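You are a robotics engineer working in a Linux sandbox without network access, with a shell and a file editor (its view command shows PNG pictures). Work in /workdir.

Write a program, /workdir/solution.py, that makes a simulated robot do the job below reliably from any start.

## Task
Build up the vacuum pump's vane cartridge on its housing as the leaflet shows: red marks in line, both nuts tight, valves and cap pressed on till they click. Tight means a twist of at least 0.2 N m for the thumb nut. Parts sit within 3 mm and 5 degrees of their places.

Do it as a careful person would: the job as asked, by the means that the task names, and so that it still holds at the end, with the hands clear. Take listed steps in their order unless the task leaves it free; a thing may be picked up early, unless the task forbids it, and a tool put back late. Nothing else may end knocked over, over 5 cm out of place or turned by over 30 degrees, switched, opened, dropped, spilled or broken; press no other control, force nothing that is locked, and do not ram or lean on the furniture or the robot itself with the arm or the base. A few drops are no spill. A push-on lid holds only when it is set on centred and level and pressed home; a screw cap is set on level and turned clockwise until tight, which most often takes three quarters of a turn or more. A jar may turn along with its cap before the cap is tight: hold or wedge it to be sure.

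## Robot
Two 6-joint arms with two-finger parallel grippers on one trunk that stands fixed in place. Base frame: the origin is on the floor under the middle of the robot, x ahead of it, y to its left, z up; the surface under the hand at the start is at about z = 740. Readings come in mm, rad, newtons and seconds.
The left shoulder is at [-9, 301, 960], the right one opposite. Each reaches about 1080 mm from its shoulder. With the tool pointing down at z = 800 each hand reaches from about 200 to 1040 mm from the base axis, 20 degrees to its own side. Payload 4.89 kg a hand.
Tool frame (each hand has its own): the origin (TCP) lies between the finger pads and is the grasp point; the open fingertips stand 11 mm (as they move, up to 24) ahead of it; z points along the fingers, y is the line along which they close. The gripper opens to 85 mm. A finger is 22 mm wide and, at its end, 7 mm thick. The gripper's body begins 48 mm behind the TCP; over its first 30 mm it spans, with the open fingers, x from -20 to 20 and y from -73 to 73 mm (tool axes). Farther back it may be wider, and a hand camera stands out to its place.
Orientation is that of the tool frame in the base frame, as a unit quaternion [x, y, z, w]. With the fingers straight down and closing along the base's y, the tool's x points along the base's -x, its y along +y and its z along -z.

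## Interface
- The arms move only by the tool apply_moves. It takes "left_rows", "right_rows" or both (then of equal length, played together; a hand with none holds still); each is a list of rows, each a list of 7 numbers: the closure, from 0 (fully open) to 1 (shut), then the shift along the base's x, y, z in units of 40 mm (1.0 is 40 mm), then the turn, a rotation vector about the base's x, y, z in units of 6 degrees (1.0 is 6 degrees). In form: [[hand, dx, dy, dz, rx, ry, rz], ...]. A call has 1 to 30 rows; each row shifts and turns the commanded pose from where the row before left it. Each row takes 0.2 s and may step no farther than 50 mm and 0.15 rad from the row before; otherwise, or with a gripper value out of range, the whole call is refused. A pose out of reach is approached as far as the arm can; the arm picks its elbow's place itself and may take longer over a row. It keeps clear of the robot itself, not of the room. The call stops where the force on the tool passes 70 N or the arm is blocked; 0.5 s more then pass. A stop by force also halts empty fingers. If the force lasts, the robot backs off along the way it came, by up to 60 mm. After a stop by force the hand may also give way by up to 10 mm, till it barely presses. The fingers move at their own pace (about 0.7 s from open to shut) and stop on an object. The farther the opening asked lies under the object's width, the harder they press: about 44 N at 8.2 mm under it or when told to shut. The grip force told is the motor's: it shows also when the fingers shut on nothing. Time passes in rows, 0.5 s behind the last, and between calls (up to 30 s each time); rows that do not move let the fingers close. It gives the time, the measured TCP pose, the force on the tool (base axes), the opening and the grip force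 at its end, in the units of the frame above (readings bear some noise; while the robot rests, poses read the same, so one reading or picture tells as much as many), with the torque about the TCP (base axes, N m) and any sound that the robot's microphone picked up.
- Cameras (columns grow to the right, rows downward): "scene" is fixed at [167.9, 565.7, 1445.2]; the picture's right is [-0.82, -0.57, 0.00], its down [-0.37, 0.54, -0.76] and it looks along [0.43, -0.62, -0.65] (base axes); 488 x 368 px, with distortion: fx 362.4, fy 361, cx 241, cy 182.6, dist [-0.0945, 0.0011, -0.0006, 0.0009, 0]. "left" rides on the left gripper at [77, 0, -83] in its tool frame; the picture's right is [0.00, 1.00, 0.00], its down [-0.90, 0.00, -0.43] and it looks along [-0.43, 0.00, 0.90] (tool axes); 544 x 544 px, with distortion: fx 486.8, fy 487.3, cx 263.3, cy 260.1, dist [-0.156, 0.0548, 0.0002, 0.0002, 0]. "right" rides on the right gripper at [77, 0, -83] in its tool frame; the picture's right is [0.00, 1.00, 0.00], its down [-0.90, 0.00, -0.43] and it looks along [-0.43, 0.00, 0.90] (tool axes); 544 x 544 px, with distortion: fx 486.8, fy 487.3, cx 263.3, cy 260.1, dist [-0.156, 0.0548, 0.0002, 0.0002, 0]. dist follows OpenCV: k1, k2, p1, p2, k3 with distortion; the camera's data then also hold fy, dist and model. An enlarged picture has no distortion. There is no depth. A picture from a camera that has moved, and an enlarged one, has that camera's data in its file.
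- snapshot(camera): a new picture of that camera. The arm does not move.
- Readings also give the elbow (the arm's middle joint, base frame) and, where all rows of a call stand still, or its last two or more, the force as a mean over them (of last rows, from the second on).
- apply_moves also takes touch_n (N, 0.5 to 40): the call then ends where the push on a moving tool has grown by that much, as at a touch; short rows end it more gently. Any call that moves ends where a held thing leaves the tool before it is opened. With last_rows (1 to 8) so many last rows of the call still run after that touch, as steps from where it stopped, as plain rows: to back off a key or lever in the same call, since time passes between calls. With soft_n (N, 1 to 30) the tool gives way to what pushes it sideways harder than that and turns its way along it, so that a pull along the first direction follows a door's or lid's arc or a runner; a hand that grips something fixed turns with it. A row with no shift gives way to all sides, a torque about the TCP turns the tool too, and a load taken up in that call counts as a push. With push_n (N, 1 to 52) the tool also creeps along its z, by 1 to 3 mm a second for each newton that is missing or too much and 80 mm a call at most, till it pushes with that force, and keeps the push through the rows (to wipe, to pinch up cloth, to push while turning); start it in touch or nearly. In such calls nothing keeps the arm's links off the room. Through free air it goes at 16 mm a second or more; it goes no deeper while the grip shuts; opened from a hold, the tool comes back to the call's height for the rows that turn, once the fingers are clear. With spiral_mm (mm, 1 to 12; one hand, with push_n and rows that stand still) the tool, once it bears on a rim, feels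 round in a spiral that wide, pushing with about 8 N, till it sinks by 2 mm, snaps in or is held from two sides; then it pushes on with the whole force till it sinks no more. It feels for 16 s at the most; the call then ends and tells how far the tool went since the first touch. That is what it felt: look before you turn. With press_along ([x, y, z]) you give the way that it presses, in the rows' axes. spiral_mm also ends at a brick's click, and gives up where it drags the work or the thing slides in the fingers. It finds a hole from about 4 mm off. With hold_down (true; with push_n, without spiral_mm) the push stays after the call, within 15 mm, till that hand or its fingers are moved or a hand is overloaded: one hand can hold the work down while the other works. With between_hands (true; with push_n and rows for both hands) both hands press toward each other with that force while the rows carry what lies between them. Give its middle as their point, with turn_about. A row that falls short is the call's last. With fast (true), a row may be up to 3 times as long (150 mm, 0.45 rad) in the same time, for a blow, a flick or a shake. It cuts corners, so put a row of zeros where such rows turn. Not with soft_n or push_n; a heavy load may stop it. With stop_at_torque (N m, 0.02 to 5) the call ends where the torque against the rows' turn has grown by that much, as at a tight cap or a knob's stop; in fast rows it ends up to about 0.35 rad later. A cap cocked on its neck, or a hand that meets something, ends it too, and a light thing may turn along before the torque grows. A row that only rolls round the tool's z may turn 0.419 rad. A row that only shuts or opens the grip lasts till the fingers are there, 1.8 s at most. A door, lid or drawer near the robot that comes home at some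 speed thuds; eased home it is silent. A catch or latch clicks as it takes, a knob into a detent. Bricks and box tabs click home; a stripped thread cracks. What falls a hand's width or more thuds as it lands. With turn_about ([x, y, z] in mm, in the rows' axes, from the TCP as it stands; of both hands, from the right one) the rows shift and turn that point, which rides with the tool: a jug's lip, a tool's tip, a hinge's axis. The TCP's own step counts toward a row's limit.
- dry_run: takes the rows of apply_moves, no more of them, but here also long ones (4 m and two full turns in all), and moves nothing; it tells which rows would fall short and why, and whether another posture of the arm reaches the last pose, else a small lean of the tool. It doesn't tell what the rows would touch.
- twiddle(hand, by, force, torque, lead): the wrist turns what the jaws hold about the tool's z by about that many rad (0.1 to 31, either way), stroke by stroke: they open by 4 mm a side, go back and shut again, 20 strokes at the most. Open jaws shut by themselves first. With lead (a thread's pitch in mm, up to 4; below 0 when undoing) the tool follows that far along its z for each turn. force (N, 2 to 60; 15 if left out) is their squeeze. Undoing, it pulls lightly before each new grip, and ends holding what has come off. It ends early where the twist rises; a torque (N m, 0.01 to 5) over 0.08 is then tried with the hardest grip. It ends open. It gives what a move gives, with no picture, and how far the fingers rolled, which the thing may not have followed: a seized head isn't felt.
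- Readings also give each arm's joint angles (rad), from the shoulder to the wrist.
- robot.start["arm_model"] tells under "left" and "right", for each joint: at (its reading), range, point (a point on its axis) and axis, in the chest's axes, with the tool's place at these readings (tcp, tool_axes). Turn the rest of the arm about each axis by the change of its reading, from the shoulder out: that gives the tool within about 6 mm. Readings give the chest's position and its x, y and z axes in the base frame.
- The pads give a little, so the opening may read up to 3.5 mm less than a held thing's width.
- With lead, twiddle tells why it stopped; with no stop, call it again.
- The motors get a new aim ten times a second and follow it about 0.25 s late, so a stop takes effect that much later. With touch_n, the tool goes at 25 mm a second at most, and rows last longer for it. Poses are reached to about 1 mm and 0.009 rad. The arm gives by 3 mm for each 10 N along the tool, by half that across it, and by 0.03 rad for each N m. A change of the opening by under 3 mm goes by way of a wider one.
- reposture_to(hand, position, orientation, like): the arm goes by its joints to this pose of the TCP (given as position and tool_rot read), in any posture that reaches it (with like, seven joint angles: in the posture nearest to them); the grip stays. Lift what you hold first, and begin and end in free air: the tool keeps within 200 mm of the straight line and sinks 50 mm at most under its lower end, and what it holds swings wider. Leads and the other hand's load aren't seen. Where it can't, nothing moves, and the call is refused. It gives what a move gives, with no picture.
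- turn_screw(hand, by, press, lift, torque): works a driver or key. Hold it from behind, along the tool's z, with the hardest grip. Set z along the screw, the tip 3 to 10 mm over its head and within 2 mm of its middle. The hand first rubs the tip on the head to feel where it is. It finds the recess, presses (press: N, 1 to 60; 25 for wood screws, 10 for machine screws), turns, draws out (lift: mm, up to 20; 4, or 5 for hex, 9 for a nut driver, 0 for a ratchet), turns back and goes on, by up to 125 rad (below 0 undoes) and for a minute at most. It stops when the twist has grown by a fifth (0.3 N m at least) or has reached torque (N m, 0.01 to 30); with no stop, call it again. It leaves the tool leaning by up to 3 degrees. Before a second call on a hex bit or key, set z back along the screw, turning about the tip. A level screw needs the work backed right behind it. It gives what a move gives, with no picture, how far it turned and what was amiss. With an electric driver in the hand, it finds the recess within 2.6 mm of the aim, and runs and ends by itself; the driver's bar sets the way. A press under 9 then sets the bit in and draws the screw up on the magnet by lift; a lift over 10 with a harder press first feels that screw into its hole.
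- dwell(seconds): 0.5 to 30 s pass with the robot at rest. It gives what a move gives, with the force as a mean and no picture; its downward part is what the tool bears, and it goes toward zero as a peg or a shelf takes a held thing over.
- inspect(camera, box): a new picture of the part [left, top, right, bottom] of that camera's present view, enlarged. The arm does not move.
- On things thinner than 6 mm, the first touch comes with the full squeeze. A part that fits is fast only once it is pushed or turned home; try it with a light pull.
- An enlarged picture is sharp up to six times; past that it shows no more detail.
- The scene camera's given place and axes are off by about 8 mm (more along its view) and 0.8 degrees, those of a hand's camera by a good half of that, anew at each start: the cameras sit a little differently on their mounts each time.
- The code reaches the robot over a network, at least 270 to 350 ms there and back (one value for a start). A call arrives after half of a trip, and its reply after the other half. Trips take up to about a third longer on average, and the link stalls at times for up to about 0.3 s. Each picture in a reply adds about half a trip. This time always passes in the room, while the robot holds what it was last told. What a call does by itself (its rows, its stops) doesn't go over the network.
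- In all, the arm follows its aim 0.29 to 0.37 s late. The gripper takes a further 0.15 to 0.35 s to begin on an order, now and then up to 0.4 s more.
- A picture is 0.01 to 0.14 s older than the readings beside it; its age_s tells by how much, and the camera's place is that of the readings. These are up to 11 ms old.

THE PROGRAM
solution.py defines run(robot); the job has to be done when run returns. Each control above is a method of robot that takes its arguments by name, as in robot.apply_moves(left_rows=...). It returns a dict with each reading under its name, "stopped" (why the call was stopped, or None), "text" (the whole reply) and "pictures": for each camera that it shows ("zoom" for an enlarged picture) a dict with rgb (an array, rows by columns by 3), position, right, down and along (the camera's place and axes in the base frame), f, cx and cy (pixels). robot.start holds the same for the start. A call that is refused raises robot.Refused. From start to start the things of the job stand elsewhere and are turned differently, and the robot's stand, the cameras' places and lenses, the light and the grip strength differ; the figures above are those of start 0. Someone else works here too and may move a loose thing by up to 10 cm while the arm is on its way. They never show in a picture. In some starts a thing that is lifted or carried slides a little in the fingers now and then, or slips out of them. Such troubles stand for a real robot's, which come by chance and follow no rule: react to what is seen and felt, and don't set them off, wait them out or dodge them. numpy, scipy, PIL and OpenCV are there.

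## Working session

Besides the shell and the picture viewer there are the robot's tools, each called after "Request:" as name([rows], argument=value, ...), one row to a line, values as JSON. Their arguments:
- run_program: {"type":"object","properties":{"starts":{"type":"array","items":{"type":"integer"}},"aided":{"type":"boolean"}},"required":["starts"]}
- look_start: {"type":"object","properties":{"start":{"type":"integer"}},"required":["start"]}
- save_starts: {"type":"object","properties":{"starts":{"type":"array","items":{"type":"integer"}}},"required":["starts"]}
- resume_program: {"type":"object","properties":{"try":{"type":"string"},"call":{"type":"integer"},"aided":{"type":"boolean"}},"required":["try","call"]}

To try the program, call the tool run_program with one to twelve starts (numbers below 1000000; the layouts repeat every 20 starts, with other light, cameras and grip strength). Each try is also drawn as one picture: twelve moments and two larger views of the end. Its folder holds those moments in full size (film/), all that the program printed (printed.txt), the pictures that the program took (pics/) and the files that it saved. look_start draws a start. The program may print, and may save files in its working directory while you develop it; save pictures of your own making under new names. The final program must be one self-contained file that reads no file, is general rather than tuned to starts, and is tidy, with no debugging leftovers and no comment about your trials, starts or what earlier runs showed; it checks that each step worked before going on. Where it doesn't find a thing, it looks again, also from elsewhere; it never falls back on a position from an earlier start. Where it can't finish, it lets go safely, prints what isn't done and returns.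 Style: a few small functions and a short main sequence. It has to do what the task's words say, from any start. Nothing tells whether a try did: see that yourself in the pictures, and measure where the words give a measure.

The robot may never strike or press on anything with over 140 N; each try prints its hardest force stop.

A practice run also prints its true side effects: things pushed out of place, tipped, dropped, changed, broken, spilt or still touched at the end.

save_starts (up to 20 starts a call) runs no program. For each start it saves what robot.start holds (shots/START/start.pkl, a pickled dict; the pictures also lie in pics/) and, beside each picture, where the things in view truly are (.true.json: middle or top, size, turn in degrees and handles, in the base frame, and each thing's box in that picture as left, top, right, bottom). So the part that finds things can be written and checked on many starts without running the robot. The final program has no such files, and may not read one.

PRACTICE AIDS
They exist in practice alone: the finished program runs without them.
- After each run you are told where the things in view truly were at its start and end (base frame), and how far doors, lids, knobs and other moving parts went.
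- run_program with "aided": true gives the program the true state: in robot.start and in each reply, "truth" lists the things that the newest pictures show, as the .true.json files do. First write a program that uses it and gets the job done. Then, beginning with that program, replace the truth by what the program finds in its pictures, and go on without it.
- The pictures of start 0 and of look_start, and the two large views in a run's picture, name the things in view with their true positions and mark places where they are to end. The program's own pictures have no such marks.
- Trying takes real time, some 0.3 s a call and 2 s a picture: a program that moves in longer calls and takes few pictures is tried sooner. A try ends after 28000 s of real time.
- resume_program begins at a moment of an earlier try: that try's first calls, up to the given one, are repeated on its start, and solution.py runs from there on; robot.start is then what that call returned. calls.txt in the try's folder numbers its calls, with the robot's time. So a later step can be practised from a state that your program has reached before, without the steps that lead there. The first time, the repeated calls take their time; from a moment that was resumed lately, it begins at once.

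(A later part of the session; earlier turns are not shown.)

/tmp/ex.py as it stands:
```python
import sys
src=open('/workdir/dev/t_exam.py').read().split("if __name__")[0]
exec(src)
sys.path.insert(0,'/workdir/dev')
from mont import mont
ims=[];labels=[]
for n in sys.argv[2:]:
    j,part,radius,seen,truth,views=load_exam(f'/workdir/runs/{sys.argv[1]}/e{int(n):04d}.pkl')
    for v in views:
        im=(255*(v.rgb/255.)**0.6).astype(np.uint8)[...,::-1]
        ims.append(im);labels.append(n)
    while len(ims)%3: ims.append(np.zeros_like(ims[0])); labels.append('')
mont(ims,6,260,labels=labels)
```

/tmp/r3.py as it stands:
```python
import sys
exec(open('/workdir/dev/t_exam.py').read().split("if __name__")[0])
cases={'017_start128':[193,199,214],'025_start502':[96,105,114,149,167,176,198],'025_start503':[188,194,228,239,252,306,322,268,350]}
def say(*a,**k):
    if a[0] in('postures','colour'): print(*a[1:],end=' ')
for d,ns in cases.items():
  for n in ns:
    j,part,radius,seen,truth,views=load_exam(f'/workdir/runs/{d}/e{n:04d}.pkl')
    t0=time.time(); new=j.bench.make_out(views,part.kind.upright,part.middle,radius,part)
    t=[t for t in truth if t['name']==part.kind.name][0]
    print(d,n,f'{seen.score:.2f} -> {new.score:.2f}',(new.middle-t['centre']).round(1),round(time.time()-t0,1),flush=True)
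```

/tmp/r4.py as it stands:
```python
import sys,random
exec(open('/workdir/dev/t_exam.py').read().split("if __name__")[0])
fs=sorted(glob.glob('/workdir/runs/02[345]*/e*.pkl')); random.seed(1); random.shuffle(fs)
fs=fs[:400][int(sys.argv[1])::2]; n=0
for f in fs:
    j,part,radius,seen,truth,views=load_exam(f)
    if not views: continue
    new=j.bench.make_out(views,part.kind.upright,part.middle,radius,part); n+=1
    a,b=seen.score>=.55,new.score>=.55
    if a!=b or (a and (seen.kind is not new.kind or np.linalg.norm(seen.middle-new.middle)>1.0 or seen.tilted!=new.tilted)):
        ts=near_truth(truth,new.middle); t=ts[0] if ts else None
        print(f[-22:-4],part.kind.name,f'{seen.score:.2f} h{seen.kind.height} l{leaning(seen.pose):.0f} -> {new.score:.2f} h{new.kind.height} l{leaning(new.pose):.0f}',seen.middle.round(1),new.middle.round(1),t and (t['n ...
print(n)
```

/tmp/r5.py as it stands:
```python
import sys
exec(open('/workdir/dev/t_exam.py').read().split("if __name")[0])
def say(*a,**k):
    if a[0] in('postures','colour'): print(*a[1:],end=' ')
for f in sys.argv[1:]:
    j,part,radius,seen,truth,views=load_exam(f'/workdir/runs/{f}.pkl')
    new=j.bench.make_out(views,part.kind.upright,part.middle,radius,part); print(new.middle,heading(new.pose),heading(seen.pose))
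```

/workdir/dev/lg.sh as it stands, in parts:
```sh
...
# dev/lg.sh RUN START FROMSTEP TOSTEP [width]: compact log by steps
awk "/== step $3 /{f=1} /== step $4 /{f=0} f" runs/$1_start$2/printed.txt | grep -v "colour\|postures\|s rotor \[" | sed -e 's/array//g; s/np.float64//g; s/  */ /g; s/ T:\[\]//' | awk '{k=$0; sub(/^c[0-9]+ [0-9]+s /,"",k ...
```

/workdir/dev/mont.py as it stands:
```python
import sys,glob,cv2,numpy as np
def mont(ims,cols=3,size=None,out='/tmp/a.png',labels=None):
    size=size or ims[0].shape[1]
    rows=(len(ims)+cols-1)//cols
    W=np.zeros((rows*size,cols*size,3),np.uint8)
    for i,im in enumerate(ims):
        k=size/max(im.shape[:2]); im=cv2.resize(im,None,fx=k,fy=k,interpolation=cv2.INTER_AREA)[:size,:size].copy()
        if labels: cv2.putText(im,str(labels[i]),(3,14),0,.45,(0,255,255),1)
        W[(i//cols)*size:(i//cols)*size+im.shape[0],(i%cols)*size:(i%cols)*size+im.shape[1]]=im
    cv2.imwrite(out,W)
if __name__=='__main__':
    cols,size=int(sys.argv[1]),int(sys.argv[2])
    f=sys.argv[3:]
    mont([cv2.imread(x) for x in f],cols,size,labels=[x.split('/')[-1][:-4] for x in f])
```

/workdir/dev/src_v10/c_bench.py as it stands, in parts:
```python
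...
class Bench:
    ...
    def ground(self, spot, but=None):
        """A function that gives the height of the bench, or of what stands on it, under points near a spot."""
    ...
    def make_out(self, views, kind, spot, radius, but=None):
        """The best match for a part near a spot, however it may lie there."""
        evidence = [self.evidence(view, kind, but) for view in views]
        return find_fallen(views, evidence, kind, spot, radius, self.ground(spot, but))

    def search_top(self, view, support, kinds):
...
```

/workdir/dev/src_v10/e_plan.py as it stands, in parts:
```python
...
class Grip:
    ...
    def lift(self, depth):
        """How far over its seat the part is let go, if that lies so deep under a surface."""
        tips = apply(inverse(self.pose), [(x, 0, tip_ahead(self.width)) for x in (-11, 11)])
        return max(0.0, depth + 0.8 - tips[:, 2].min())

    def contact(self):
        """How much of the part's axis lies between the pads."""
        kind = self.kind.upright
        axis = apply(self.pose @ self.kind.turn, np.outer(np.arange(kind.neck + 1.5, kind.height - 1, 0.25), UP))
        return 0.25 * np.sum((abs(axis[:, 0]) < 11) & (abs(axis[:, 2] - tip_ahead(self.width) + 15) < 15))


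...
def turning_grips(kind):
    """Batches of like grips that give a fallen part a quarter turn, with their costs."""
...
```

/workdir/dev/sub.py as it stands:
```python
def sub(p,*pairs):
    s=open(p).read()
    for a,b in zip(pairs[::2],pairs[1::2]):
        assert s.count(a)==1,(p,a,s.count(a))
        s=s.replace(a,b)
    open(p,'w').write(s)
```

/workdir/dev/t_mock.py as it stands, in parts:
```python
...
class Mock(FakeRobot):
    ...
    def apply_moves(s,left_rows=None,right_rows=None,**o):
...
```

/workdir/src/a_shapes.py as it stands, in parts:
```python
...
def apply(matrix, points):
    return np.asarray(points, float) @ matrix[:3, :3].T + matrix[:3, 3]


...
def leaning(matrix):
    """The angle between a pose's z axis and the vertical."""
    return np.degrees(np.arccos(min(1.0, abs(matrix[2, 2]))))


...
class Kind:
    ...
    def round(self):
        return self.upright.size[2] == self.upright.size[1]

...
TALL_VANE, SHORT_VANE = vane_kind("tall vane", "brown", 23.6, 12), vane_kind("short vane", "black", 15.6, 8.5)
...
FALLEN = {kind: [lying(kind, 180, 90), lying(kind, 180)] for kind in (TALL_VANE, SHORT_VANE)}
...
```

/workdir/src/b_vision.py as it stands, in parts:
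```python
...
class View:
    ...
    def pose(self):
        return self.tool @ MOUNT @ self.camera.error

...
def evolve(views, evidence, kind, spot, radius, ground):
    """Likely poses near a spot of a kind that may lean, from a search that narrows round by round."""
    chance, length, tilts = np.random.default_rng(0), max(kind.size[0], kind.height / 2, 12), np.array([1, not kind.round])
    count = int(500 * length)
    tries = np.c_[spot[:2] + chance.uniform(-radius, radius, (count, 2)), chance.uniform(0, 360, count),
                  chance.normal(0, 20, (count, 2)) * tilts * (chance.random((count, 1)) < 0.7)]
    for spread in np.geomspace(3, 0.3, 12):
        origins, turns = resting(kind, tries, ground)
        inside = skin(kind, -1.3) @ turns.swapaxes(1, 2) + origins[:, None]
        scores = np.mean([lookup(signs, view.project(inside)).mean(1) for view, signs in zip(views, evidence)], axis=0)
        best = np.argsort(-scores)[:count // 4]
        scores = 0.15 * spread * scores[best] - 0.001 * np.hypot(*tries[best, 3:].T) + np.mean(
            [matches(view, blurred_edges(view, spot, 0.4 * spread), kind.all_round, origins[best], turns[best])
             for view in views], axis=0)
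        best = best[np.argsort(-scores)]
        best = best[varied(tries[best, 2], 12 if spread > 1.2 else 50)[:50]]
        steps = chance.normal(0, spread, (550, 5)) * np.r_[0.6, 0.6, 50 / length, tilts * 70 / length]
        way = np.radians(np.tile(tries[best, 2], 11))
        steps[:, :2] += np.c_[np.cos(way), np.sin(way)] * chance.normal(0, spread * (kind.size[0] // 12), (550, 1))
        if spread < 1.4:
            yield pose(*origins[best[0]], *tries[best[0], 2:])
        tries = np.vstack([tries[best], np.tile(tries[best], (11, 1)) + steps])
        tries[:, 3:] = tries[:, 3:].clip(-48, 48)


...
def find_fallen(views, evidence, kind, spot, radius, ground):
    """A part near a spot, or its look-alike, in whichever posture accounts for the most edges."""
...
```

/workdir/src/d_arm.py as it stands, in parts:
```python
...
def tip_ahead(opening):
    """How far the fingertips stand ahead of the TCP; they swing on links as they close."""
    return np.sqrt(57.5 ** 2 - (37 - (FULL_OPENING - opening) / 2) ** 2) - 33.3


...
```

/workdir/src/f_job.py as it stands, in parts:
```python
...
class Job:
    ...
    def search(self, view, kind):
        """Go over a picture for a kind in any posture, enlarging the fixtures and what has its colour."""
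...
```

```bash
cd /workdir && export OMP_NUM_THREADS=1 OPENBLAS_NUM_THREADS=1 && sed -i 's/12 if spread > 1.2 else 50/12 if spread > 1.8 else 50/' src/b_vision.py && python3 /tmp/r3.py | cut -c1-170; python3 /tmp/r5.py 023_start204/e0343 024_start238/e0226;  python3 /tmp/ex.py 023_start204 343
```

```text
[(-10, 0.27, 0), (59, 0.59, 0)] [0.67, 0.54, 0.67] 0.6818181818181818 017_start128 193 0.63 -> 0.71 [-0.4 -0.8 -0.2] 1.5
[(-13, 0.31, 3), (58, 0.57, 0)] [0.71, 0.58, 0.67] 0.6818181818181818 017_start128 199 0.61 -> 0.69 [-0.2 -0.5 -0.2] 1.5
[(-33, 0.19, 0), (58, 0.63, 0)] [0.29, 0.5, 0.33] 0.9090909090909091 017_start128 214 0.71 -> 0.81 [ 0.1  0.2 -0.2] 1.5
[(-15, 0.28, 0), (54, 0.58, 0)] [0.66, 0.72, 0.66] 1.0 025_start502 96 0.71 -> 0.78 [ 0.3 -0.8 -0.7] 1.4
[(-18, 0.32, 8), (65, 0.66, 0)] [0.59, 0.66, 0.75] 1.0 025_start502 105 0.77 -> 0.86 [ 0.5 -0.5 -0.7] 1.4
[(-20, 0.31, 4), (60, 0.6, 0)] [0.72, 0.72, 0.72] 1.0 025_start502 114 0.72 -> 0.80 [ 0.2 -0.7 -0.7] 1.4
[(-17, 0.26, 0), (57, 0.58, 0)] [0.72, 0.72, 0.69] 1.0 025_start502 149 0.70 -> 0.78 [ 0.2 -0.7 -0.7] 1.4
[(-20, 0.25, 0), (52, 0.56, 0)] [0.72, 0.72, 0.78] 1.0 025_start502 167 0.68 -> 0.76 [ 0.2 -0.4 -0.7] 1.4
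[(-17, 0.33, 11), (62, 0.66, 0)] [0.62, 0.72, 0.75] 1.0 025_start502 176 0.78 -> 0.86 [-0.1 -0.4 -0.7] 1.4
[(-33, 0.2, 15), (69, 0.76, 0)] [0.38, 0.53, 0.38] 0.9659090909090908 025_start502 198 0.85 -> 0.95 [-0.4 -0.  -0.7] 1.4
[(-28, 0.23, 6), (53, 0.58, 0)] [0.38, 0.47, 0.34] 0.8522727272727272 025_start503 188 0.64 -> 0.74 [ 0.6  0.4 -0.7] 1.4
[(-30, 0.22, 13), (43, 0.54, 0)] [0.44, 0.47, 0.44] 0.8522727272727272 025_start503 194 0.60 -> 0.70 [ 0.6  0.  -0.7] 1.5
[(-32, 0.24, 14), (-13, 0.33, 11)] [0.44, 0.53, 0.44] 0.9659090909090908 025_start503 228 0.00 -> 0.00 [ 4.5 -3.3  1.5] 1.4
[(-29, 0.23, 21), (-11, 0.33, 10)] [0.38, 0.53, 0.38] 0.9659090909090908 025_start503 239 0.00 -> 0.00 [ 5.3 -1.4  1. ] 1.3
[(-26, 0.26, 22), (-13, 0.3, 10)] [0.34, 0.5, 0.44] 0.9090909090909091 025_start503 252 0.00 -> 0.00 [ 4.  -4.5  0.9] 1.3
[(-26, 0.23, 20), (43, 0.53, 0)] [0.22, 0.47, 0.28] 0.7954545454545454 025_start503 306 0.00 -> 0.68 [ 0.3 -0.3 -0.7] 1.3
[(-25, 0.25, 21), (-14, 0.3, 10)] [0.34, 0.5, 0.44] 0.9090909090909091 025_start503 322 0.00 -> 0.00 [ 4.1 -4.3  0.5] 1.4
[(-49, 0.1, 3), (-29, 0.15, 0)] [0.06, 0.03, 0.09] 0.17045454545454544 025_start503 268 0.00 -> 0.00 [ 57.1 -72.5  -0.7] 1.4
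[(-40, 0.14, 0), (11, 0.56, 3)] [0.62, 0.81, 0.56] 0.0 025_start503 350 0.58 -> 0.00 [ 160.9 -123.4   10.6] 1.5
[(48, 0.76, 0), (0, 0.41, 57), (26, 0.7, 16), (-22, 0.22, 0), (3, 0.42, 8)] [1.0, 1.0, 1.0] 1.0 [696.27  14.51 747.11] 109.50929765844339 -69.58227496602221
[(42, 0.71, 0), (15, 0.55, 0), (42, 0.72, 0), (-2, 0.31, 0), (9, 0.49, 0)] [1.0, 0.04, 0.92] 0.0 [ 681.85 -118.43  757.34] -63.83956761730961 116.15014089745259
```

View /tmp/a.png

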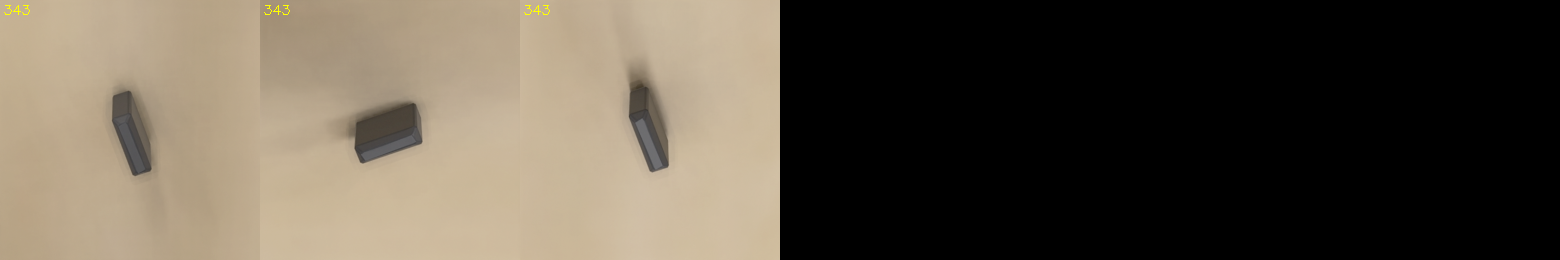

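```bash
cd /workdir && export OMP_NUM_THREADS=1 OPENBLAS_NUM_THREADS=1 && python3 - <<'EOF'
exec(open('dev/sub.py').read())
sub('src/b_vision.py',
'''12 if spread > 1.8 else 50)[:50]]''','''20 if spread > 1 else 90)[:90]]''',
'''spread, (550, 5))''','''spread, (990, 5))''',
'''// 12), (550, 1))''','''// 12), (990, 1))''')
EOF
python3 /tmp/r3.py | cut -c1-170; python3 /tmp/r5.py 023_start204/e0343 024_start238/e0226; (timeout 520 python3 /tmp/r4.py 0 > /tmp/o0 & timeout 520 python3 /tmp/r4.py 1 > /tmp/o1; wait); cat /tmp/o0 /tmp/o1
```

```text
[(-9, 0.28, 0), (59, 0.59, 0)] [0.67, 0.54, 0.67] 0.6818181818181818 017_start128 193 0.63 -> 0.71 [-0.4 -0.7 -0.2] 1.7
[(-13, 0.26, 0), (58, 0.57, 0)] [0.71, 0.58, 0.67] 0.6818181818181818 017_start128 199 0.61 -> 0.69 [-0.2 -0.5 -0.2] 1.6
[(-31, 0.26, 10), (59, 0.64, 0)] [0.29, 0.5, 0.33] 0.9090909090909091 017_start128 214 0.71 -> 0.81 [ 0.1  0.2 -0.2] 1.8
[(-15, 0.27, 0), (60, 0.59, 0)] [0.69, 0.72, 0.66] 1.0 025_start502 96 0.71 -> 0.79 [ 0.3 -0.8 -0.7] 1.7
[(-18, 0.31, 8), (63, 0.62, 0)] [0.59, 0.66, 0.72] 1.0 025_start502 105 0.77 -> 0.82 [ 0.5 -0.5 -0.7] 1.8
[(-17, 0.26, 0), (60, 0.6, 0)] [0.72, 0.72, 0.72] 1.0 025_start502 114 0.72 -> 0.80 [ 0.2 -0.6 -0.7] 1.9
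[(-18, 0.26, 0), (57, 0.58, 0)] [0.72, 0.72, 0.69] 1.0 025_start502 149 0.70 -> 0.78 [ 0.2 -0.7 -0.7] 1.7
[(-15, 0.27, 0), (59, 0.63, 0)] [0.66, 0.69, 0.78] 1.0 025_start502 167 0.68 -> 0.83 [ 0.  -0.4 -0.7] 1.7
[(-18, 0.25, 0), (61, 0.61, 0)] [0.59, 0.75, 0.69] 1.0 025_start502 176 0.78 -> 0.81 [ 0.1 -0.3 -0.7] 1.8
[(-27, 0.24, 30), (69, 0.76, 0)] [0.38, 0.53, 0.38] 0.9659090909090908 025_start502 198 0.85 -> 0.95 [-0.4 -0.  -0.7] 1.9
[(-22, 0.26, 48), (59, 0.6, 0)] [0.44, 0.47, 0.41] 0.8522727272727272 025_start503 188 0.64 -> 0.77 [ 0.7  0.3 -0.7] 1.7
[(-29, 0.23, 14), (43, 0.54, 0)] [0.44, 0.47, 0.44] 0.8522727272727272 025_start503 194 0.60 -> 0.71 [ 0.5  0.  -0.7] 1.9
[(-31, 0.22, 22), (31, 0.51, 0)] [0.38, 0.41, 0.34] 0.7386363636363635 025_start503 228 0.00 -> 0.64 [-0.2 -0.  -0.7] 1.7
[(-28, 0.24, 21), (23, 0.47, 0)] [0.31, 0.41, 0.34] 0.7386363636363635 025_start503 239 0.00 -> 0.60 [-0.3 -0.1 -0.7] 1.8
[(-27, 0.27, 24), (24, 0.49, 0)] [0.34, 0.41, 0.31] 0.7386363636363635 025_start503 252 0.00 -> 0.63 [-0.2 -0.2 -0.7] 1.6
[(-32, 0.2, 21), (36, 0.48, 0)] [0.25, 0.41, 0.28] 0.7954545454545454 025_start503 306 0.00 -> 0.63 [-0.3  0.2 -0.7] 1.8
[(-25, 0.26, 21), (36, 0.49, 0)] [0.38, 0.5, 0.25] 0.9090909090909091 025_start503 322 0.00 -> 0.67 [-0.2  0.1 -0.7] 1.9
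[(-49, 0.09, 0), (-29, 0.15, 0)] [0.06, 0.03, 0.09] 0.17045454545454544 025_start503 268 0.00 -> 0.00 [ 57.1 -72.5  -0.7] 1.8
[(-38, 0.15, 0), (14, 0.58, 4)] [0.59, 0.75, 0.59] 0.0 025_start503 350 0.58 -> 0.00 [ 161.1 -125.9    7.9] 1.7
[(59, 0.86, 0), (-1, 0.33, 0), (48, 0.77, 0), (-22, 0.23, 0), (0, 0.36, 0)] [1.0, 1.0, 1.0] 1.0 [696.41  14.16 747.11] -69.35568077554132 -69.58227496602221
[(41, 0.71, 0), (12, 0.49, 0), (42, 0.71, 0), (-2, 0.32, 0), (17, 0.53, 0)] [1.0, 0.04, 0.92] 0.0 [ 681.85 -118.43  757.34] -63.83994067621435 116.15014089745259
025_start503/e0405 tall rotor 0.00 h23.8 l0 -> 0.99 h23.8 l0 [416.5   7.4 751.5] [417.3   6.8 743.8] ('short rotor', [418.0, 7.0, 748.0], 0)
023_start218/e0729 short vane 0.97 h3.9 l54 -> 0.99 h15.6 l45 [ 665.5 -117.8  748. ] [ 665.5 -117.8  748. ] None
025_start508/e0339 short vane 1.02 h3.9 l4 -> 1.09 h3.9 l0 [596.1  31.5 742.3] [596.1  31.6 741.2] ('short vane', [596.0, 31.0, 742.0], 90)
025_start503/e0397 tall rotor 0.00 h35.4 l4 -> 0.59 h35.4 l4 [676.2 -72.6 766. ] [676.1 -75.6 767.3] None
025_start503/e0239 tall rotor 0.00 h35.4 l10 -> 0.60 h35.4 l0 [518.8  45.  758.2] [514.7  49.9 757.3] ('tall rotor', [515.0, 50.0, 758.0], 90)
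023_start218/e0414 short vane 1.04 h15.6 l45 -> 1.05 h12.5 l67 [ 665.4 -117.3  747.9] [ 665.4 -117.3  748. ] None
023_start218/e0420 short vane 1.01 h3.9 l53 -> 1.01 h15.6 l47 [ 665.4 -117.2  748.1] [ 665.4 -117.2  748.1] None
023_start218/e0236 short vane 0.74 h12.5 l0 -> 0.80 h15.6 l0 [ 680.4 -121.6  758.1] [ 680.4 -121.6  759.7] None
025_start510/e0449 dowel pin 0.85 h5.0 l0 -> 0.72 h5.0 l0 [ 775.3 -131.6  742.2] [ 775.8 -132.6  742.2] ('dowel pin', [776.0, -132.0, 742.0], 90)
025_start510/e0559 dowel pin 0.83 h5.0 l0 -> 0.78 h5.0 l0 [ 576.2 -216.9  742.2] [ 577.  -217.6  742.2] ('dowel pin', [577.0, -216.0, 742.0], 90)
```

```bash
cd /workdir && export OMP_NUM_THREADS=1 OPENBLAS_NUM_THREADS=1 && python3 - <<'EOF'
exec(open('dev/sub.py').read())
sub('src/c_bench.py',
'''        return find_fallen(views, evidence, kind, spot, radius, self.ground(spot, but))
''',
'''        part = find_fallen(views, evidence, kind, spot, radius, self.ground(spot, but))
        return replace(part, score=part.score * (part.pose[2, 3] > self.z - 3))
''')
EOF
python3 /tmp/r5.py 025_start503/e0405; grep -v '^c[0-9]\|^\.\.\.' runs/025_start508/printed.txt | cut -c1-200| uniq -c; grep -n 'search\|examined' runs/025_start508/printed.txt | tail -42 | cut -c1-200 | head -30
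```

```text
[(73, 0.75, 1), (-24, 0.17, 0)] [0.72, 0.69, 0.72] 1.0 [417.31   6.81 743.76] 119.88978203244491 109.13427370101665
      1 the shaft seal is not where it seemed to be
      1 the middle plate has left the fingers
      1 the right arm stopped in row 11 (right hand): the held thing left the tool; the commanded pose is now the measured one
      1 the fingers missed the short vane
      1 the short vane has left the fingers
      3 the short vane is no longer there
      1 the dowel pin has left the fingers
      1 the spacer collar has left the fingers
      2 the thumb nut has left the fingers
      1 RESULTS 5 middle plate ok 78s; 8 short vane FAILED-Slow 625s; 12 dowel pin ok 94s; 14 spacer collar ok 86s; 16 thumb nut ok 257s
177:c401 933s examined short vane [ 595.7  -179.55  747.1 ] 8 15.60 [ 593.81 -182.34  746.1 ] 0 -0.00 [e401] T:[([580.0, 1.0, 748.0], 0)]
180:c405 943s search short vane [((6.25, 1.95, 0.5, 15.6), array([581.,   0., 739.]), 0.65)] [] [v41] T:[([580.0, 1.0, 748.0], 0)]
181:c407 947s search short vane [((6.25, 1.95, 0.5, 15.6), array([580.,   0., 739.]), 0.61)] [] [v42] T:[([580.0, 1.0, 748.0], 0)]
182:c409 951s search short vane [((6.25, 1.95, 0.5, 15.6), array([580.,   1., 739.]), 0.64)] [] [v43] T:[([580.0, 1.0, 748.0], 0)]
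183:c411 957s search short vane [((6.25, 1.95, 0.5, 15.6), array([580.,   1., 739.]), 0.66)] [] [v44] T:[([580.0, 1.0, 748.0], 0)]
184:c413 962s search short vane [((6.25, 1.95, 0.5, 15.6), array([580.,   1., 739.]), 0.66)] [[1027.0, -457.0, 744.0], [727.0, -339.0, 744.0]] [v45] T:[([1032.0, -457.0, 742.0], 90), ([580.0, 1.0, 748
187:c421 975s examined short vane [1027.51 -456.95  744.3 ] 11.12 3.90 [1031.54 -457.77  741.25] 0 0.96 [e421] T:[([1032.0, -457.0, 742.0], 90), ([580.0, 1.0, 748.0], 0)]
190:c427 994s examined short vane [1031.54 -457.77  741.25] 8 3.90 [1030.87 -457.71  741.58] 3 0.00 [e427] T:[([1032.0, -457.0, 742.0], 90), ([580.0, 1.0, 748.0], 0)]
193:c431 1004s search short vane [((6.25, 1.95, 0.5, 15.6), array([580.,   1., 739.]), 0.66)] [[1026.0, -457.0, 744.0], [721.0, -339.0, 744.0]] [v46] T:[([1032.0, -457.0, 742.0], 90), ([580.0, 1.0, 74
196:c439 1017s examined short vane [1025.87 -457.15  744.3 ] 11.12 3.90 [1031.68 -457.76  741.25] 0 0.96 [e439] T:[([1032.0, -457.0, 742.0], 90), ([580.0, 1.0, 748.0], 0)]
199:c445 1036s examined short vane [1031.68 -457.76  741.25] 8 3.90 [1031.16 -457.58  741.42] 3 0.00 [e445] T:[([1032.0, -457.0, 742.0], 90), ([580.0, 1.0, 748.0], 0)]
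202:c449 1047s search short vane [((6.25, 1.95, 0.5, 15.6), array([580.,   1., 739.]), 0.66)] [[721.0, -339.0, 744.0]] [v47] T:[([1032.0, -457.0, 742.0], 90), ([580.0, 1.0, 748.0], 0)]
203:c452 1052s search short vane [((6.25, 1.95, 0.5, 15.6), array([580.,   0., 739.]), 0.6)] [[581.0, 0.0, 744.0]] [v48] T:[([580.0, 1.0, 748.0], 0)]
206:c459 1065s examined short vane [581.34   0.4  744.3 ] 11.12 15.60 [580.32   0.87 747.1 ] 0 1.04 [e459] T:[([580.0, 1.0, 748.0], 0)]
207:c461 1072s search short vane [((6.25, 1.95, 0.5, 15.6), array([580.,   1., 739.]), 0.88)] [[591.0, -89.0, 744.0]] [v49] T:[([580.0, 1.0, 748.0], 0)]
210:c468 1087s examined short vane [590.9 -87.5 744.3] 11.12 10 [591.3  -88.37 744.3 ] 0 1.13 [e468] T:[([580.0, 1.0, 748.0], 0)]
211:c470 1097s search short vane [((6.25, 1.95, 0.5, 15.6), array([580.,   1., 739.]), 0.75)] [] [v50] T:[([580.0, 1.0, 748.0], 0)]
212:c472 1102s search short vane [((6.25, 1.95, 0.5, 15.6), array([580.,   1., 739.]), 0.75)] [[727.0, -339.0, 744.0]] [v51] T:[([1032.0, -457.0, 742.0], 90), ([580.0, 1.0, 748.0], 0)]
213:c475 1104s search short vane [((6.25, 1.95, 0.5, 15.6), array([580.,   1., 739.]), 0.75)] [[727.0, -339.0, 744.0]] [v52] T:[([1032.0, -457.0, 742.0], 90), ([580.0, 1.0, 748.0], 0)]
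214:c478 1109s search short vane [((6.25, 1.95, 0.5, 15.6), array([580.,   1., 739.]), 0.66)] [[657.0, -67.0, 744.0]] [v53] T:[([580.0, 1.0, 748.0], 0)]
215:c480 1109s search short vane [((6.25, 1.95, 0.5, 15.6), array([580.,   1., 739.]), 0.66)] [v54] T:[([580.0, 1.0, 748.0], 0)]
216:c482 1115s search short vane [((6.25, 1.95, 0.5, 15.6), array([580.,   1., 739.]), 0.84)] [[744.0, -129.0, 744.0]] [v55] T:[([580.0, 1.0, 748.0], 0)]
217:c484 1115s search short vane [((6.25, 1.95, 0.5, 15.6), array([580.,   1., 739.]), 0.84)] [v56] T:[([580.0, 1.0, 748.0], 0)]
221:c492 1136s examined short vane [580.27   0.94 747.1 ] 8 15.60 [580.17   0.66 747.1 ] 0 0.97 [e492] T:[([580.0, 1.0, 748.0], 0)]
261:c556 1269s search dowel pin [] [[656.0, -226.0, 744.0]] [v66] T:[([696.0, -34.0, 810.0], 0), ([664.0, -224.0, 742.0], 90)]
262:c558 1269s search dowel pin [] [v67] T:[([696.0, -34.0, 810.0], 0), ([664.0, -224.0, 742.0], 90)]
265:c564 1283s examined dowel pin [ 652.08 -228.37  744.3 ] 29.00 5.00 [ 663.87 -223.58  741.8 ] 0 0.95 [e564] T:[([696.0, -34.0, 810.0], 0), ([664.0, -224.0, 742.0], 90)]
268:c570 1301s examined dowel pin [ 663.87 -223.58  741.8 ] 8 5.00 [ 663.73 -224.6   741.8 ] 0 0.75 [e570] T:[([696.0, -34.0, 810.0], 0), ([664.0, -224.0, 742.0], 90)]
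288:c604 1379s examined spacer collar [ 680.28 -201.32  744.3 ] 8 10 [ 681.28 -201.17  744.3 ] 0 1.14 [e604] T:[([715.0, -23.0, 847.0], 0), ([681.0, -201.0, 745.0], 0)]
297:c616 1401s search spacer collar [((8, 8, 8, 10), array([ 702., -140.,  739.]), 0.71)] [] [v74] T:[([715.0, -23.0, 847.0], 0), ([703.0, -140.0, 745.0], 0)]
```

```bash
cd /workdir && cat > /tmp/g.py <<'EOF'
import glob,re,collections
C=collections.Counter()
for f in sorted(glob.glob('runs/019*/printed.txt')+glob.glob('runs/02[2-5]*/printed.txt')):
    L=open(f).read().split('\n'); 
    for i,l in enumerate(L):
        m=re.search(r' plan (\(.*?\)) .* (left|right) (turn|plain) (direct|\()',l)
        if not m: continue
        key=None;res='ok'
        for k in L[i+1:]:
            if ' plan ' in k or '== step' in k: break
            g=re.search(r'gripped ([\d.]+) .*\] (\d+) ',k)
            if g: key=(m[1],m[3],int(g[2])//10*10)
            if 'left the tool' in k and 'tamped' not in res: res='slip'
            if 'tamped' in k: break
            if 'missed' in k: res='miss'
            if 'DROP' in k or 'drop' in k: res='forced'; break
        if key: C[key,res]+=1
for key in sorted({k for k,_ in C}): print(key,{r:n for (k,r),n in C.items() if k==key})
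EOF
python3 /tmp/g.py
```

```text
('(11, 11, 11, 8)', 'plain', 0) {'ok': 61, 'slip': 1, 'forced': 3}
('(11, 11, 11, 8)', 'plain', 10) {'slip': 1}
('(11, 11, 11, 8)', 'plain', 20) {'ok': 1}
('(11.8, 6.25, 0.5, 3.9)', 'plain', 0) {'ok': 2}
('(11.8, 6.25, 0.5, 3.9)', 'turn', 40) {'ok': 4}
('(11.9, 17.7, 0.5, 35.4)', 'plain', 0) {'ok': 1}
('(11.9, 17.7, 0.5, 35.4)', 'turn', 40) {'ok': 2}
('(12.15, 12.15, 12.15, 12)', 'plain', 0) {'ok': 53, 'forced': 4}
('(12.15, 12.15, 12.15, 12)', 'turn', 50) {'ok': 1}
('(12.45, 12.45, 12.45, 15)', 'plain', 0) {'slip': 8, 'ok': 109, 'forced': 7}
('(12.45, 12.45, 12.45, 15)', 'plain', 10) {'ok': 12, 'slip': 1}
('(12.45, 12.45, 12.45, 15)', 'turn', 40) {'ok': 1}
('(12.45, 12.45, 12.45, 15)', 'turn', 50) {'ok': 1}
('(17.7, 17.7, 17.7, 15.8)', 'plain', 0) {'ok': 58, 'slip': 3, 'forced': 2}
('(17.7, 17.7, 17.7, 23.8)', 'plain', 0) {'ok': 58, 'slip': 6, 'forced': 3}
('(2.5, 2.5, 2.5, 84.0)', 'plain', 0) {'ok': 106, 'slip': 3, 'forced': 7}
('(4.0, 11, 0.5, 22)', 'plain', 0) {'ok': 1}
('(4.0, 11, 0.5, 22)', 'turn', 40) {'ok': 2}
('(42.0, 2.5, 0.5, 5.0)', 'plain', 0) {'ok': 2}
('(42.0, 2.5, 0.5, 5.0)', 'turn', 30) {'ok': 1}
('(42.0, 2.5, 0.5, 5.0)', 'turn', 40) {'ok': 9, 'forced': 2, 'miss': 1}
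('(48.0, 29.0, 11.0, 10.0)', 'plain', 0) {'ok': 63, 'slip': 4, 'forced': 6}
('(48.0, 29.0, 11.0, 10.0)', 'plain', 20) {'ok': 1}
('(48.0, 29.0, 11.0, 12.0)', 'plain', 0) {'ok': 56, 'miss': 1, 'slip': 3}
('(48.0, 29.0, 11.0, 16.0)', 'plain', 0) {'ok': 62, 'slip': 3, 'forced': 3}
('(48.0, 29.0, 11.0, 24.0)', 'plain', 0) {'ok': 59, 'slip': 2, 'forced': 4}
('(48.0, 29.0, 11.0, 24.0)', 'plain', 10) {'ok': 3}
('(5.0, 8, 0.5, 16)', 'turn', 40) {'ok': 3, 'slip': 1}
('(6.0, 12.15, 0.5, 24.3)', 'turn', 30) {'ok': 1}
('(6.0, 7, 0.5, 14)', 'turn', 40) {'ok': 9}
('(6.25, 1.95, 0.5, 15.6)', 'plain', 0) {'ok': 131, 'slip': 8, 'forced': 5}
('(6.25, 1.95, 0.5, 15.6)', 'plain', 10) {'ok': 11, 'slip': 2, 'miss': 2}
('(6.25, 1.95, 0.5, 23.6)', 'plain', 0) {'ok': 116, 'slip': 3, 'forced': 1}
('(7, 7, 7, 12)', 'plain', 0) {'ok': 105, 'forced': 9}
('(7, 7, 7, 12)', 'plain', 10) {'ok': 5}
('(7, 7, 7, 12)', 'plain', 20) {'slip': 1, 'ok': 2}
('(7, 7, 7, 12)', 'turn', 50) {'ok': 1}
('(7, 7, 7, 12)', 'turn', 60) {'ok': 3}
('(7.5, 12.45, 0.5, 24.9)', 'turn', 40) {'ok': 4}
('(7.8, 1.95, 0.5, 12.5)', 'plain', 10) {'ok': 1}
('(7.8, 1.95, 0.5, 12.5)', 'turn', 50) {'ok': 1}
('(7.8, 1.95, 0.5, 12.5)', 'turn', 60) {'ok': 1}
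('(7.8, 6.25, 0.5, 3.9)', 'plain', 0) {'ok': 5, 'slip': 1}
('(7.8, 6.25, 0.5, 3.9)', 'turn', 50) {'slip': 4, 'ok': 5, 'miss': 2}
('(7.8, 6.25, 0.5, 3.9)', 'turn', 60) {'slip': 1, 'ok': 4, 'miss': 1}
('(8, 8, 8, 10)', 'plain', 0) {'ok': 110, 'miss': 1, 'forced': 8, 'slip': 1}
('(8, 8, 8, 10)', 'plain', 10) {'ok': 3, 'slip': 1}
('(8, 8, 8, 10)', 'plain', 20) {'ok': 1}
('(8, 8, 8, 10)', 'plain', 30) {'miss': 1}
```

```bash
cd /workdir && export OMP_NUM_THREADS=1 OPENBLAS_NUM_THREADS=1 && for f in runs/01[6-9]*/printed.txt runs/02[2-5]*/printed.txt; do grep -H -A3 'plan (7.8, 6.25, 0.5, 3.9).* turn' $f | grep -v 'postures\|colour' | sed 's/printed.txt//; s/runs\///; s/np.float64//g' | cut -c1-150; done; cat > /tmp/g2.py <<'EOF'
exec(open('/workdir/dev/lib.py').read())
k=FALLEN[SHORT_VANE][0]
for cost,gs in turning_grips(k):
    g=gs[0]
    if g.opened>25: print(round(cost,2),g.pose[:3,3],round(leaning(g.pose)),g.contact(),g.turned.lift(0), apply(g.pose,[(-7.8,0,2),(7.8,0,2)])[:,[0,2]].round(1).tolist(),tip_ahead(g.width))
EOF
python3 /tmp/g2.py
```

```text
016_start113/:c260 613s plan (7.8, 6.25, 0.5, 3.9) [716.42  19.7  739.98] -103.23 left turn ((0.0), (-120.0)) 
016_start113/-c265 637s gripped 12.70 room 5.83 grip [-9.4  0.  27.7] 61 25.50 slip [-0.02  0.05 -0.07] 
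016_start113/-c268 645s in hand 12.70 [-0.35  0.08  0.24] [-0.01  1.28  0.09] 0.69 [-1.3  -0.    3.34] [ 0.19  2.5  -0.56] 0.83 SLID [v33]
016_start113/-c270 651s lowered -1.13 
016_start118/:c394 993s plan (7.8, 6.25, 0.5, 3.9) [ 569.43 -268.15  739.49] -179.94 right turn ((0.0), (-120.0)) 
016_start118/-c398 1016s gripped 2.10 room 3.60 grip [-8.2   0.   28.72] 55 25.50 slip [0.4  0.35 0.26] 
016_start118/-the fingers missed the short vane
016_start118/-c398 1016s recover [ 588.8 -268.8  762.6] 2.10 
017_start120/:c222 568s plan (7.8, 6.25, 0.5, 3.9) [597.11  51.45 739.47] -171.27 left turn ((-60.0), (-270.0)) 
017_start120/-c227 598s gripped 12.90 room 5.29 grip [-8.2   0.   28.72] 55 25.50 slip [-0.63  0.52 -0.16] 
017_start120/-c230 610s lowered 0.40 
017_start121/:c233 644s plan (7.8, 6.25, 0.5, 3.9) [ 652.72 -224.8   739.53] 127.95 right turn ((75.0), (-210.0)) 
017_start121/-c237 666s gripped 12.90 room 6.00 grip [-8.2   0.   28.72] 55 25.50 slip [ 0.35 -0.47  0.28] 
017_start121/-c238 673s   ! apply_moves stopped in row 30 (right hand): the held thing left the tool; the commanded pose is now the measured one [('he
017_start121/-the short vane has left the fingers
017_start123/:c247 598s plan (7.8, 6.25, 0.5, 3.9) [475.03  91.77 740.07] 89.51 right turn ((45.0), (-120.0)) 
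017_start123/-c254 626s gripped 12.60 room 6.00 grip [-9.4  0.  27.7] 61 25.50 slip [-0.69  2.01 -2.14] 
017_start123/-c255 628s FELL SHORT [476.7 111.1 859.4] [ 577.9  -111.74  913.03] 
017_start123/-c257 631s FELL SHORT [477.2 110.1 868.3] [ 577.9  -111.74  913.03] 
017_start125/:c191 529s plan (7.8, 6.25, 0.5, 3.9) [ 603.59 -436.23  739.2 ] -133.14 right turn ((-75.0), (-300.0)) 
017_start125/-c196 556s gripped 12.60 room 3.60 grip [-8.2   0.   28.72] 55 25.50 slip [-0.84  0.5  -0.74] 
017_start125/-c200 570s lowered 0.17 
017_start128/:c253 699s plan (7.8, 6.25, 0.5, 3.9) [ 585.27 -136.7   740.15] 178.23 right turn ((225.0), (-105.0)) 
017_start128/-c259 725s gripped 12.90 room 1.85 grip [-9.4  0.  27.7] 61 25.50 slip [0.74 0.94 0.01] 
017_start128/-c262 736s lowered -0.39 
017_start136/:c130 345s plan (7.8, 6.25, 0.5, 3.9) [ 664.12 -216.19  739.98] -114.55 right turn ((150.0), (-300.0)) 
017_start136/-c135 372s gripped 12.90 room 5.79 grip [-8.2   0.   28.72] 55 25.50 slip [ 0.18 -0.29 -0.49] 
017_start136/-c139 387s lowered -0.61 
--
017_start136/:c170 465s plan (7.8, 6.25, 0.5, 3.9) [ 549.61 -199.64  739.98] 3.52 right turn ((150.0), (-300.0)) 
017_start136/-c174 489s gripped 2.90 room 6.00 grip [-8.2   0.   28.72] 55 25.50 slip [1.01 0.02 0.42] 
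017_start136/-the fingers missed the short vane
017_start136/-c178 497s search short vane [((6.25, 1.95, 0.5, 15.6), array([ 898., -129.,  740.]), 0.38)] [[539.0, -204.0, 745.0], [675.0, -260.0, 745
--
017_start136/:c192 543s plan (7.8, 6.25, 0.5, 3.9) [ 540.19 -203.99  739.98] 67.28 right turn ((150.0), (-300.0)) 
017_start136/-c197 571s gripped 12.70 room 6.00 grip [-9.4  0.  27.7] 61 25.50 slip [0.81 0.02 0.23] 
017_start136/-c201 586s lowered 0.47 
017_start139/:c82 202s plan (7.8, 6.25, 0.5, 3.9) [ 505.24 -138.62  739.39] -90.66 right turn ((15.0), (-210.0)) 
017_start139/-c86 225s gripped 12.60 room 6.00 grip [-9.4  0.  27.7] 61 25.50 slip [-0.23 -0.19  0.31] 
017_start139/-c89 237s lowered 1.08 
018_start154/:c282 717s plan (7.8, 6.25, 0.5, 3.9) [ 630.87 -135.49  739.71] -46.72 right turn ((-150.0), (-105.0)) 
018_start154/-c286 738s gripped 12.80 room 5.50 grip [-9.4  0.  27.7] 61 25.50 slip [ 0.09 -0.13 -0.32] 
018_start154/-c290 752s lowered 0.60 
019_start161/:c321 825s plan (7.8, 6.25, 0.5, 3.9) [ 612.24 -207.69  739.57] 90.27 right turn ((150.0), (-105.0)) 
019_start161/-c325 846s gripped 12.40 free 0 room 6.00 grip [-8.2   0.   28.72] 55 25.50 slip [0.62 0.03 0.62] 
019_start161/-c326 853s   ! apply_moves stopped in row 29 (right hand): the held thing left the tool; the commanded pose is now the measured one [('he
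019_start161/-the short vane has left the fingers
--
019_start161/:c344 902s plan (7.8, 6.25, 0.5, 3.9) [ 603.49 -257.81  739.57] -167.25 right turn ((150.0), (-105.0)) 
019_start161/-the fingers met something beside the short vane
019_start161/-c350 928s recover [ 623.1 -254.4  770.4] 25.20 
--
019_start161/:c373 998s plan (7.8, 6.25, 0.5, 3.9) [609.63  88.7  739.57] -89.48 right turn ((-150.0), (-105.0)) 
019_start161/-c378 1026s gripped 12.70 free 0 room 6.00 grip [-8.2   0.   28.72] 55 25.50 slip [-0.35  0.26 -0.68] 
019_start161/-c382 1040s lowered -0.60 
019_start173/:c257 632s plan (7.8, 6.25, 0.5, 3.9) [ 578.26 -301.65  739.96] 4.40 right turn ((0.0), (-120.0)) 
019_start173/-c261 654s gripped 2.10 free 0 room 3.60 grip [-8.2   0.   28.72] 55 25.50 slip [ 0.54 -0.41  0.14] 
019_start173/-the fingers missed the short vane
019_start173/-c261 654s recover [ 597.5 -299.7  762.9] 2.10 
--
019_start173/:c278 704s plan (7.8, 6.25, 0.5, 3.9) [ 574.13 -300.19  739.96] 29.94 right turn ((0.0), (-120.0)) 
019_start173/-c283 732s gripped 12.80 free 0 room 6.00 grip [-8.2   0.   28.72] 55 25.50 slip [ 0.43  1.29 -0.12] 
019_start173/-c284 734s   ! apply_moves stopped in row 6 (right hand): the held thing left the tool; the commanded pose is now the measured one [('hea
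019_start173/-the short vane has left the fingers
023_start204/:c309 674s plan (7.8, 6.25, 0.5, 3.9) [695.7   30.14 739.31] -90.26 right turn ((-75.0), (-120.0)) 
023_start204/-c314 691s gripped 12.80 free 0 room 6.00 grip [-9.4  0.  27.7] 61 25.50 slip [-0.07  0.69  0.62] 
023_start204/-c315 694s   ! apply_moves stopped in row 9 (right hand): the held thing left the tool; the commanded pose is now the measured one [('hea
023_start204/-the short vane has left the fingers
--
023_start204/:c326 718s plan (7.8, 6.25, 0.5, 3.9) [770.6   39.97 739.31] -61.52 right turn ((-75.0), (-120.0)) 
023_start204/-c331 736s gripped 12.90 free 0 room 6.00 grip [-9.4  0.  27.7] 61 25.50 slip [-0.72  0.34 -0.75] 
023_start204/-c335 750s lowered 0.09 
024_start231/:c287 627s plan (7.8, 6.25, 0.5, 3.9) [623.9  -69.89 739.91] 15.13 left turn ((-90.0), (-120.0)) 
024_start231/-c293 648s gripped 12.20 free 0 room 6.00 grip [-8.2   0.   28.72] 55 25.50 slip [ 0.98 -0.07  1.21] 
024_start231/-c294 651s   ! apply_moves stopped in row 12 (left hand): the held thing left the tool; the commanded pose is now the measured one [('hea
024_start231/-the left arm stopped in row 12 (left hand): the held thing left the tool; the commanded pose is now the measured one
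--
024_start231/:c323 726s plan (7.8, 6.25, 0.5, 3.9) [641.46 -61.63 739.91] -92.18 right turn ((-90.0), (-120.0)) 
024_start231/-c327 739s gripped 12.40 free 0 room 4.98 grip [-9.4  0.  27.7] 61 25.50 slip [0.65 0.24 0.37] 
024_start231/-c330 751s lowered -0.11 
024_start258/:c309 667s plan (7.8, 6.25, 0.5, 3.9) [ 630.33 -101.67  739.68] 160.93 right turn ((0.0), (-120.0)) 
024_start258/-c313 681s gripped 12.60 free 0 room 6.00 grip [-8.2   0.   28.72] 55 25.50 slip [-0.22 -0.77 -0.69] 
024_start258/-c317 696s lowered -0.51 
025_start500/:c271 596s plan (7.8, 6.25, 0.5, 3.9) [643.22 -77.82 739.85] 71.19 right turn ((15.0), (-120.0)) 
025_start500/-c276 615s gripped 2.80 free 0 room 5.35 grip [-8.2   0.   28.72] 55 25.50 slip [ 0.38  0.73 -0.16] 
025_start500/-the fingers missed the short vane
025_start500/-c276 615s recover [636.3 -95.9 762.7] 2.80 
--
025_start500/:c298 676s plan (7.8, 6.25, 0.5, 3.9) [646.65 -68.31 739.85] 14.15 left turn ((15.0), (-120.0)) 
025_start500/-c304 699s gripped 12.50 free 0 room 6.00 grip [-8.2   0.   28.72] 55 25.50 slip [ 0.27 -0.72 -0.31] 
025_start500/-c308 714s lowered 0.31 
025_start501/:c398 923s plan (7.8, 6.25, 0.5, 3.9) [ 612.28 -210.61  739.64] 90.23 right turn ((150.0), (-105.0)) 
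025_start501/-c402 936s gripped 12.90 free 0 room 6.00 grip [-8.2   0.   28.72] 55 25.50 slip [ 0.11 -0.74  0.  ] 
025_start501/-c405 948s lowered -0.07 
025_start505/:c353 795s plan (7.8, 6.25, 0.5, 3.9) [ 491.58 -368.32  739.57] 85.45 right turn ((-135.0), (-105.0)) 
025_start505/-c357 810s gripped 12.80 free 0 room 6.00 grip [-9.4  0.  27.7] 61 25.50 slip [-0.07 -0.21  0.04] 
025_start505/-c361 824s lowered 0.56 
025_start508/:c321 713s plan (7.8, 6.25, 0.5, 3.9) [ 900.89 -411.48  739.3 ] -35.34 right turn ((120.0), (-120.0)) 
025_start508/-c325 728s gripped 12.50 free 0 room 3.60 grip [-8.2   0.   28.72] 55 25.50 slip [0.17 0.27 0.57] 
025_start508/-c326 731s   ! apply_moves stopped in row 11 (right hand): the held thing left the tool; the commanded pose is now the measured one [('he
025_start508/-the right arm stopped in row 11 (right hand): the held thing left the tool; the commanded pose is now the measured one
--
025_start508/:c339 763s plan (7.8, 6.25, 0.5, 3.9) [596.26  31.44 740.32] -90.89 right turn ((-75.0), (-120.0)) 
025_start508/-c345 782s gripped 1.90 free 0 room 1.28 grip [-9.4  0.  27.7] 61 17.50 slip [0.33 0.98 1.12] 
025_start508/-the fingers missed the short vane
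025_start508/-c345 782s recover [593.3  11.1 762.5] 1.90 
--
025_start508/:c384 882s plan (7.8, 6.25, 0.5, 3.9) [596.42  32.79 739.3 ] -97.58 right turn ((-60.0), (-135.0)) 
025_start508/-c389 900s gripped 12.60 free 0 room 5.24 grip [-9.4  0.  27.7] 61 25.50 slip [ 0.5 -0.5  1.2] 
025_start508/-c393 915s lowered 0.65 
025_start509/:c265 617s plan (7.8, 6.25, 0.5, 3.9) [ 583.2  -229.98  740.06] -17.14 right turn ((-90.0), (-120.0)) 
025_start509/-c269 632s gripped 12.80 free 0 room 6.00 grip [-8.2   0.   28.72] 55 25.50 slip [ 0.61  0.31 -0.33] 
025_start509/-c273 647s lowered 0.61 
2.65 [ 9.4 -0.  27.7] 61 4.0 0.0 [[3.9, 33.5], [11.4, 19.9]] 24.196869479998647
2.65 [-9.4  0.  27.7] 61 4.0 0.0 [[-3.9, 33.5], [-11.4, 19.9]] 24.196869479998647
2.91 [ 8.2   0.   28.72] 55 2.75 0.3079161315920864 [[2.1, 34.0], [11.0, 21.2]] 24.196869479998647
2.91 [-8.2   0.   28.72] 55 2.75 0.3079161315921042 [[-2.1, 34.0], [-11.0, 21.2]] 24.196869479998647
```

```bash
cd /workdir && grep -n -A4 '^274\b' runs/025_start500/calls.txt | cut -c1-420; grep -A4 '^ *291\b' runs/024_start231/calls.txt | cut -c1-420; head -3 runs/024_start231/calls.txt | cut -c1-200; cat dev/stress.py
```

```text
274:274 611.7 s apply_moves
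275-275 613.3 s apply_moves
276-276 615.0 s apply_moves
277-277 616.8 s apply_moves
278-278 618.9 s apply_moves
291 644.8 s apply_moves
292 646.7 s apply_moves
293 648.3 s apply_moves
294 651.4 s apply_moves
295 652.8 s apply_moves
1 2.9 s apply_moves
2 5.5 s apply_moves
3 5.8 s snapshot

# ---- dev only: in aided runs, let parts go during the carry and see whether the job still gets done
_RESULTS = []
_plain_run = _run
def _run(robot):
    if not robot.start.get("truth"): return _plain_run(robot)
    rng = np.random.default_rng(int(robot.start["left_position"][0] * 10) + int(robot.start["pictures"]["left"]["f"] * 100))
    _bring, _play, _complete, _snapshot = Job.bring, Arm.play, Job.complete, Arm.snapshot
    S = dict(armed=False, left=0, t0=1e9)
    class Slow(Exception): pass
    def bring(self, step):
        S["armed"] = S["left"] > 0 and step in self.todo
        try: return _bring(self, step)
        finally: S["armed"] = False
    def play(self, rows, **options):
        if not (S["armed"] and self.held and not options and len(rows) > 6): return _play(self, rows, **options)
        S["left"] -= 1
        k = int(rng.integers(4, 8) if rng.random() < 0.4 else rng.integers(4, max(5, min(len(rows) - 4, 25))))
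        g = [self.opening] * k + [self.held.width + 4] * 5
        self.note(self.robot.apply_moves(**{self.side + "_rows": [[float(v) for v in (1 - w / FULL_OPENING, *r)] for w, r in zip(g, (rows + [STILL] * 9)[:k + 3] + [STILL] * 2)]}))
        name, self.held = self.held.kind.name, None; say("DROPPED", name, k, len(rows), self.tool[:3, 3])
        raise Trouble(f"the {name} has left the fingers")
    def snapshot(self):
        if _T[0] - S["t0"] > 620: raise Slow()
        return _snapshot(self)
    def complete(self, step):
        S["left"] = dropped = int(rng.random() < CHANCE.get(step.kind.name, 0.27) and _T[0] < 1900); S["t0"] = _T[0]
        try: _complete(self, step); result = "ok"
        except (Trouble, Missing, Slow) as e: result = "FAILED-" + type(e).__name__
        if dropped or result != "ok": _RESULTS.append(f"{STEPS.index(step)} {step.kind.name} {result} {_T[0] - S['t0']:.0f}s")
        if result != "ok":
            if step.kind.size[0] > 15 or step.kind is COLLAR or _T[0] > 1500: raise Missing("stress test failed")
            if self.arm.held: self.set_aside()
            self.arm.move(self.above(self.arm.tool))
    Job.bring, Arm.play, Job.complete, Arm.snapshot = bring, play, complete, snapshot
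    _plain_run(robot)
_outer = run
def run(robot):
    _outer(robot); print("RESULTS", "; ".join(_RESULTS))
CHANCE = {"dowel pin": 0.45}
```

```bash
cd /workdir && cat > solution.py <<'EOF'
import numpy as np
def run(robot):
    side = min(("left", "right"), key=lambda s: robot.start[s + "_position"][2])
    def go(tag, rows, **o):
        r = robot.apply_moves(**{side + "_rows": rows}, **o)
        print(tag, r[side + "_position"], r[side + "_width"], r[side + "_wrist_force"], (r["stopped"] or "")[:50], r.get("heard"))
        return r
    op, sh = 1 - 25.5 / 85.3, 1 - 2.5 / 85.3
    print("start", robot.start[side + "_position"], robot.start[side + "_wrist_force"])
    for k in range(3):
        go("pinch", [[op, 0, 0, 0, 0, 0, 0]] * 6 + [[sh, 0, 0, 0, 0, 0, 0]], push_n=5, press_along=[0, 0, -1])
        go("lift", [[sh, 0, 0, 1, 0, 0, 0]] * 2)
        go("shake", [[sh, -1, 0, 0, 0, 0, 0]] * 2 + [[sh, 1, 0, 0, 0, 0, 0]] * 2)
        go("down", [[sh, 0, 0, -0.95, 0, 0, 0]] * 2)
        go("touch", [[sh, 0, 0, -0.075, 0, 0, 0]] * 2, touch_n=5)
        go("open", [[op, 0, 0, 0, 0, 0, 0]])
        go("up", [[op, 0, 0, 0.2, 0, 0, 0]])
        go("touch", [[op, 0, 0, -0.09, 0, 0, 0]] * 3, touch_n=5)
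EOF
```

```text
(no output)
```

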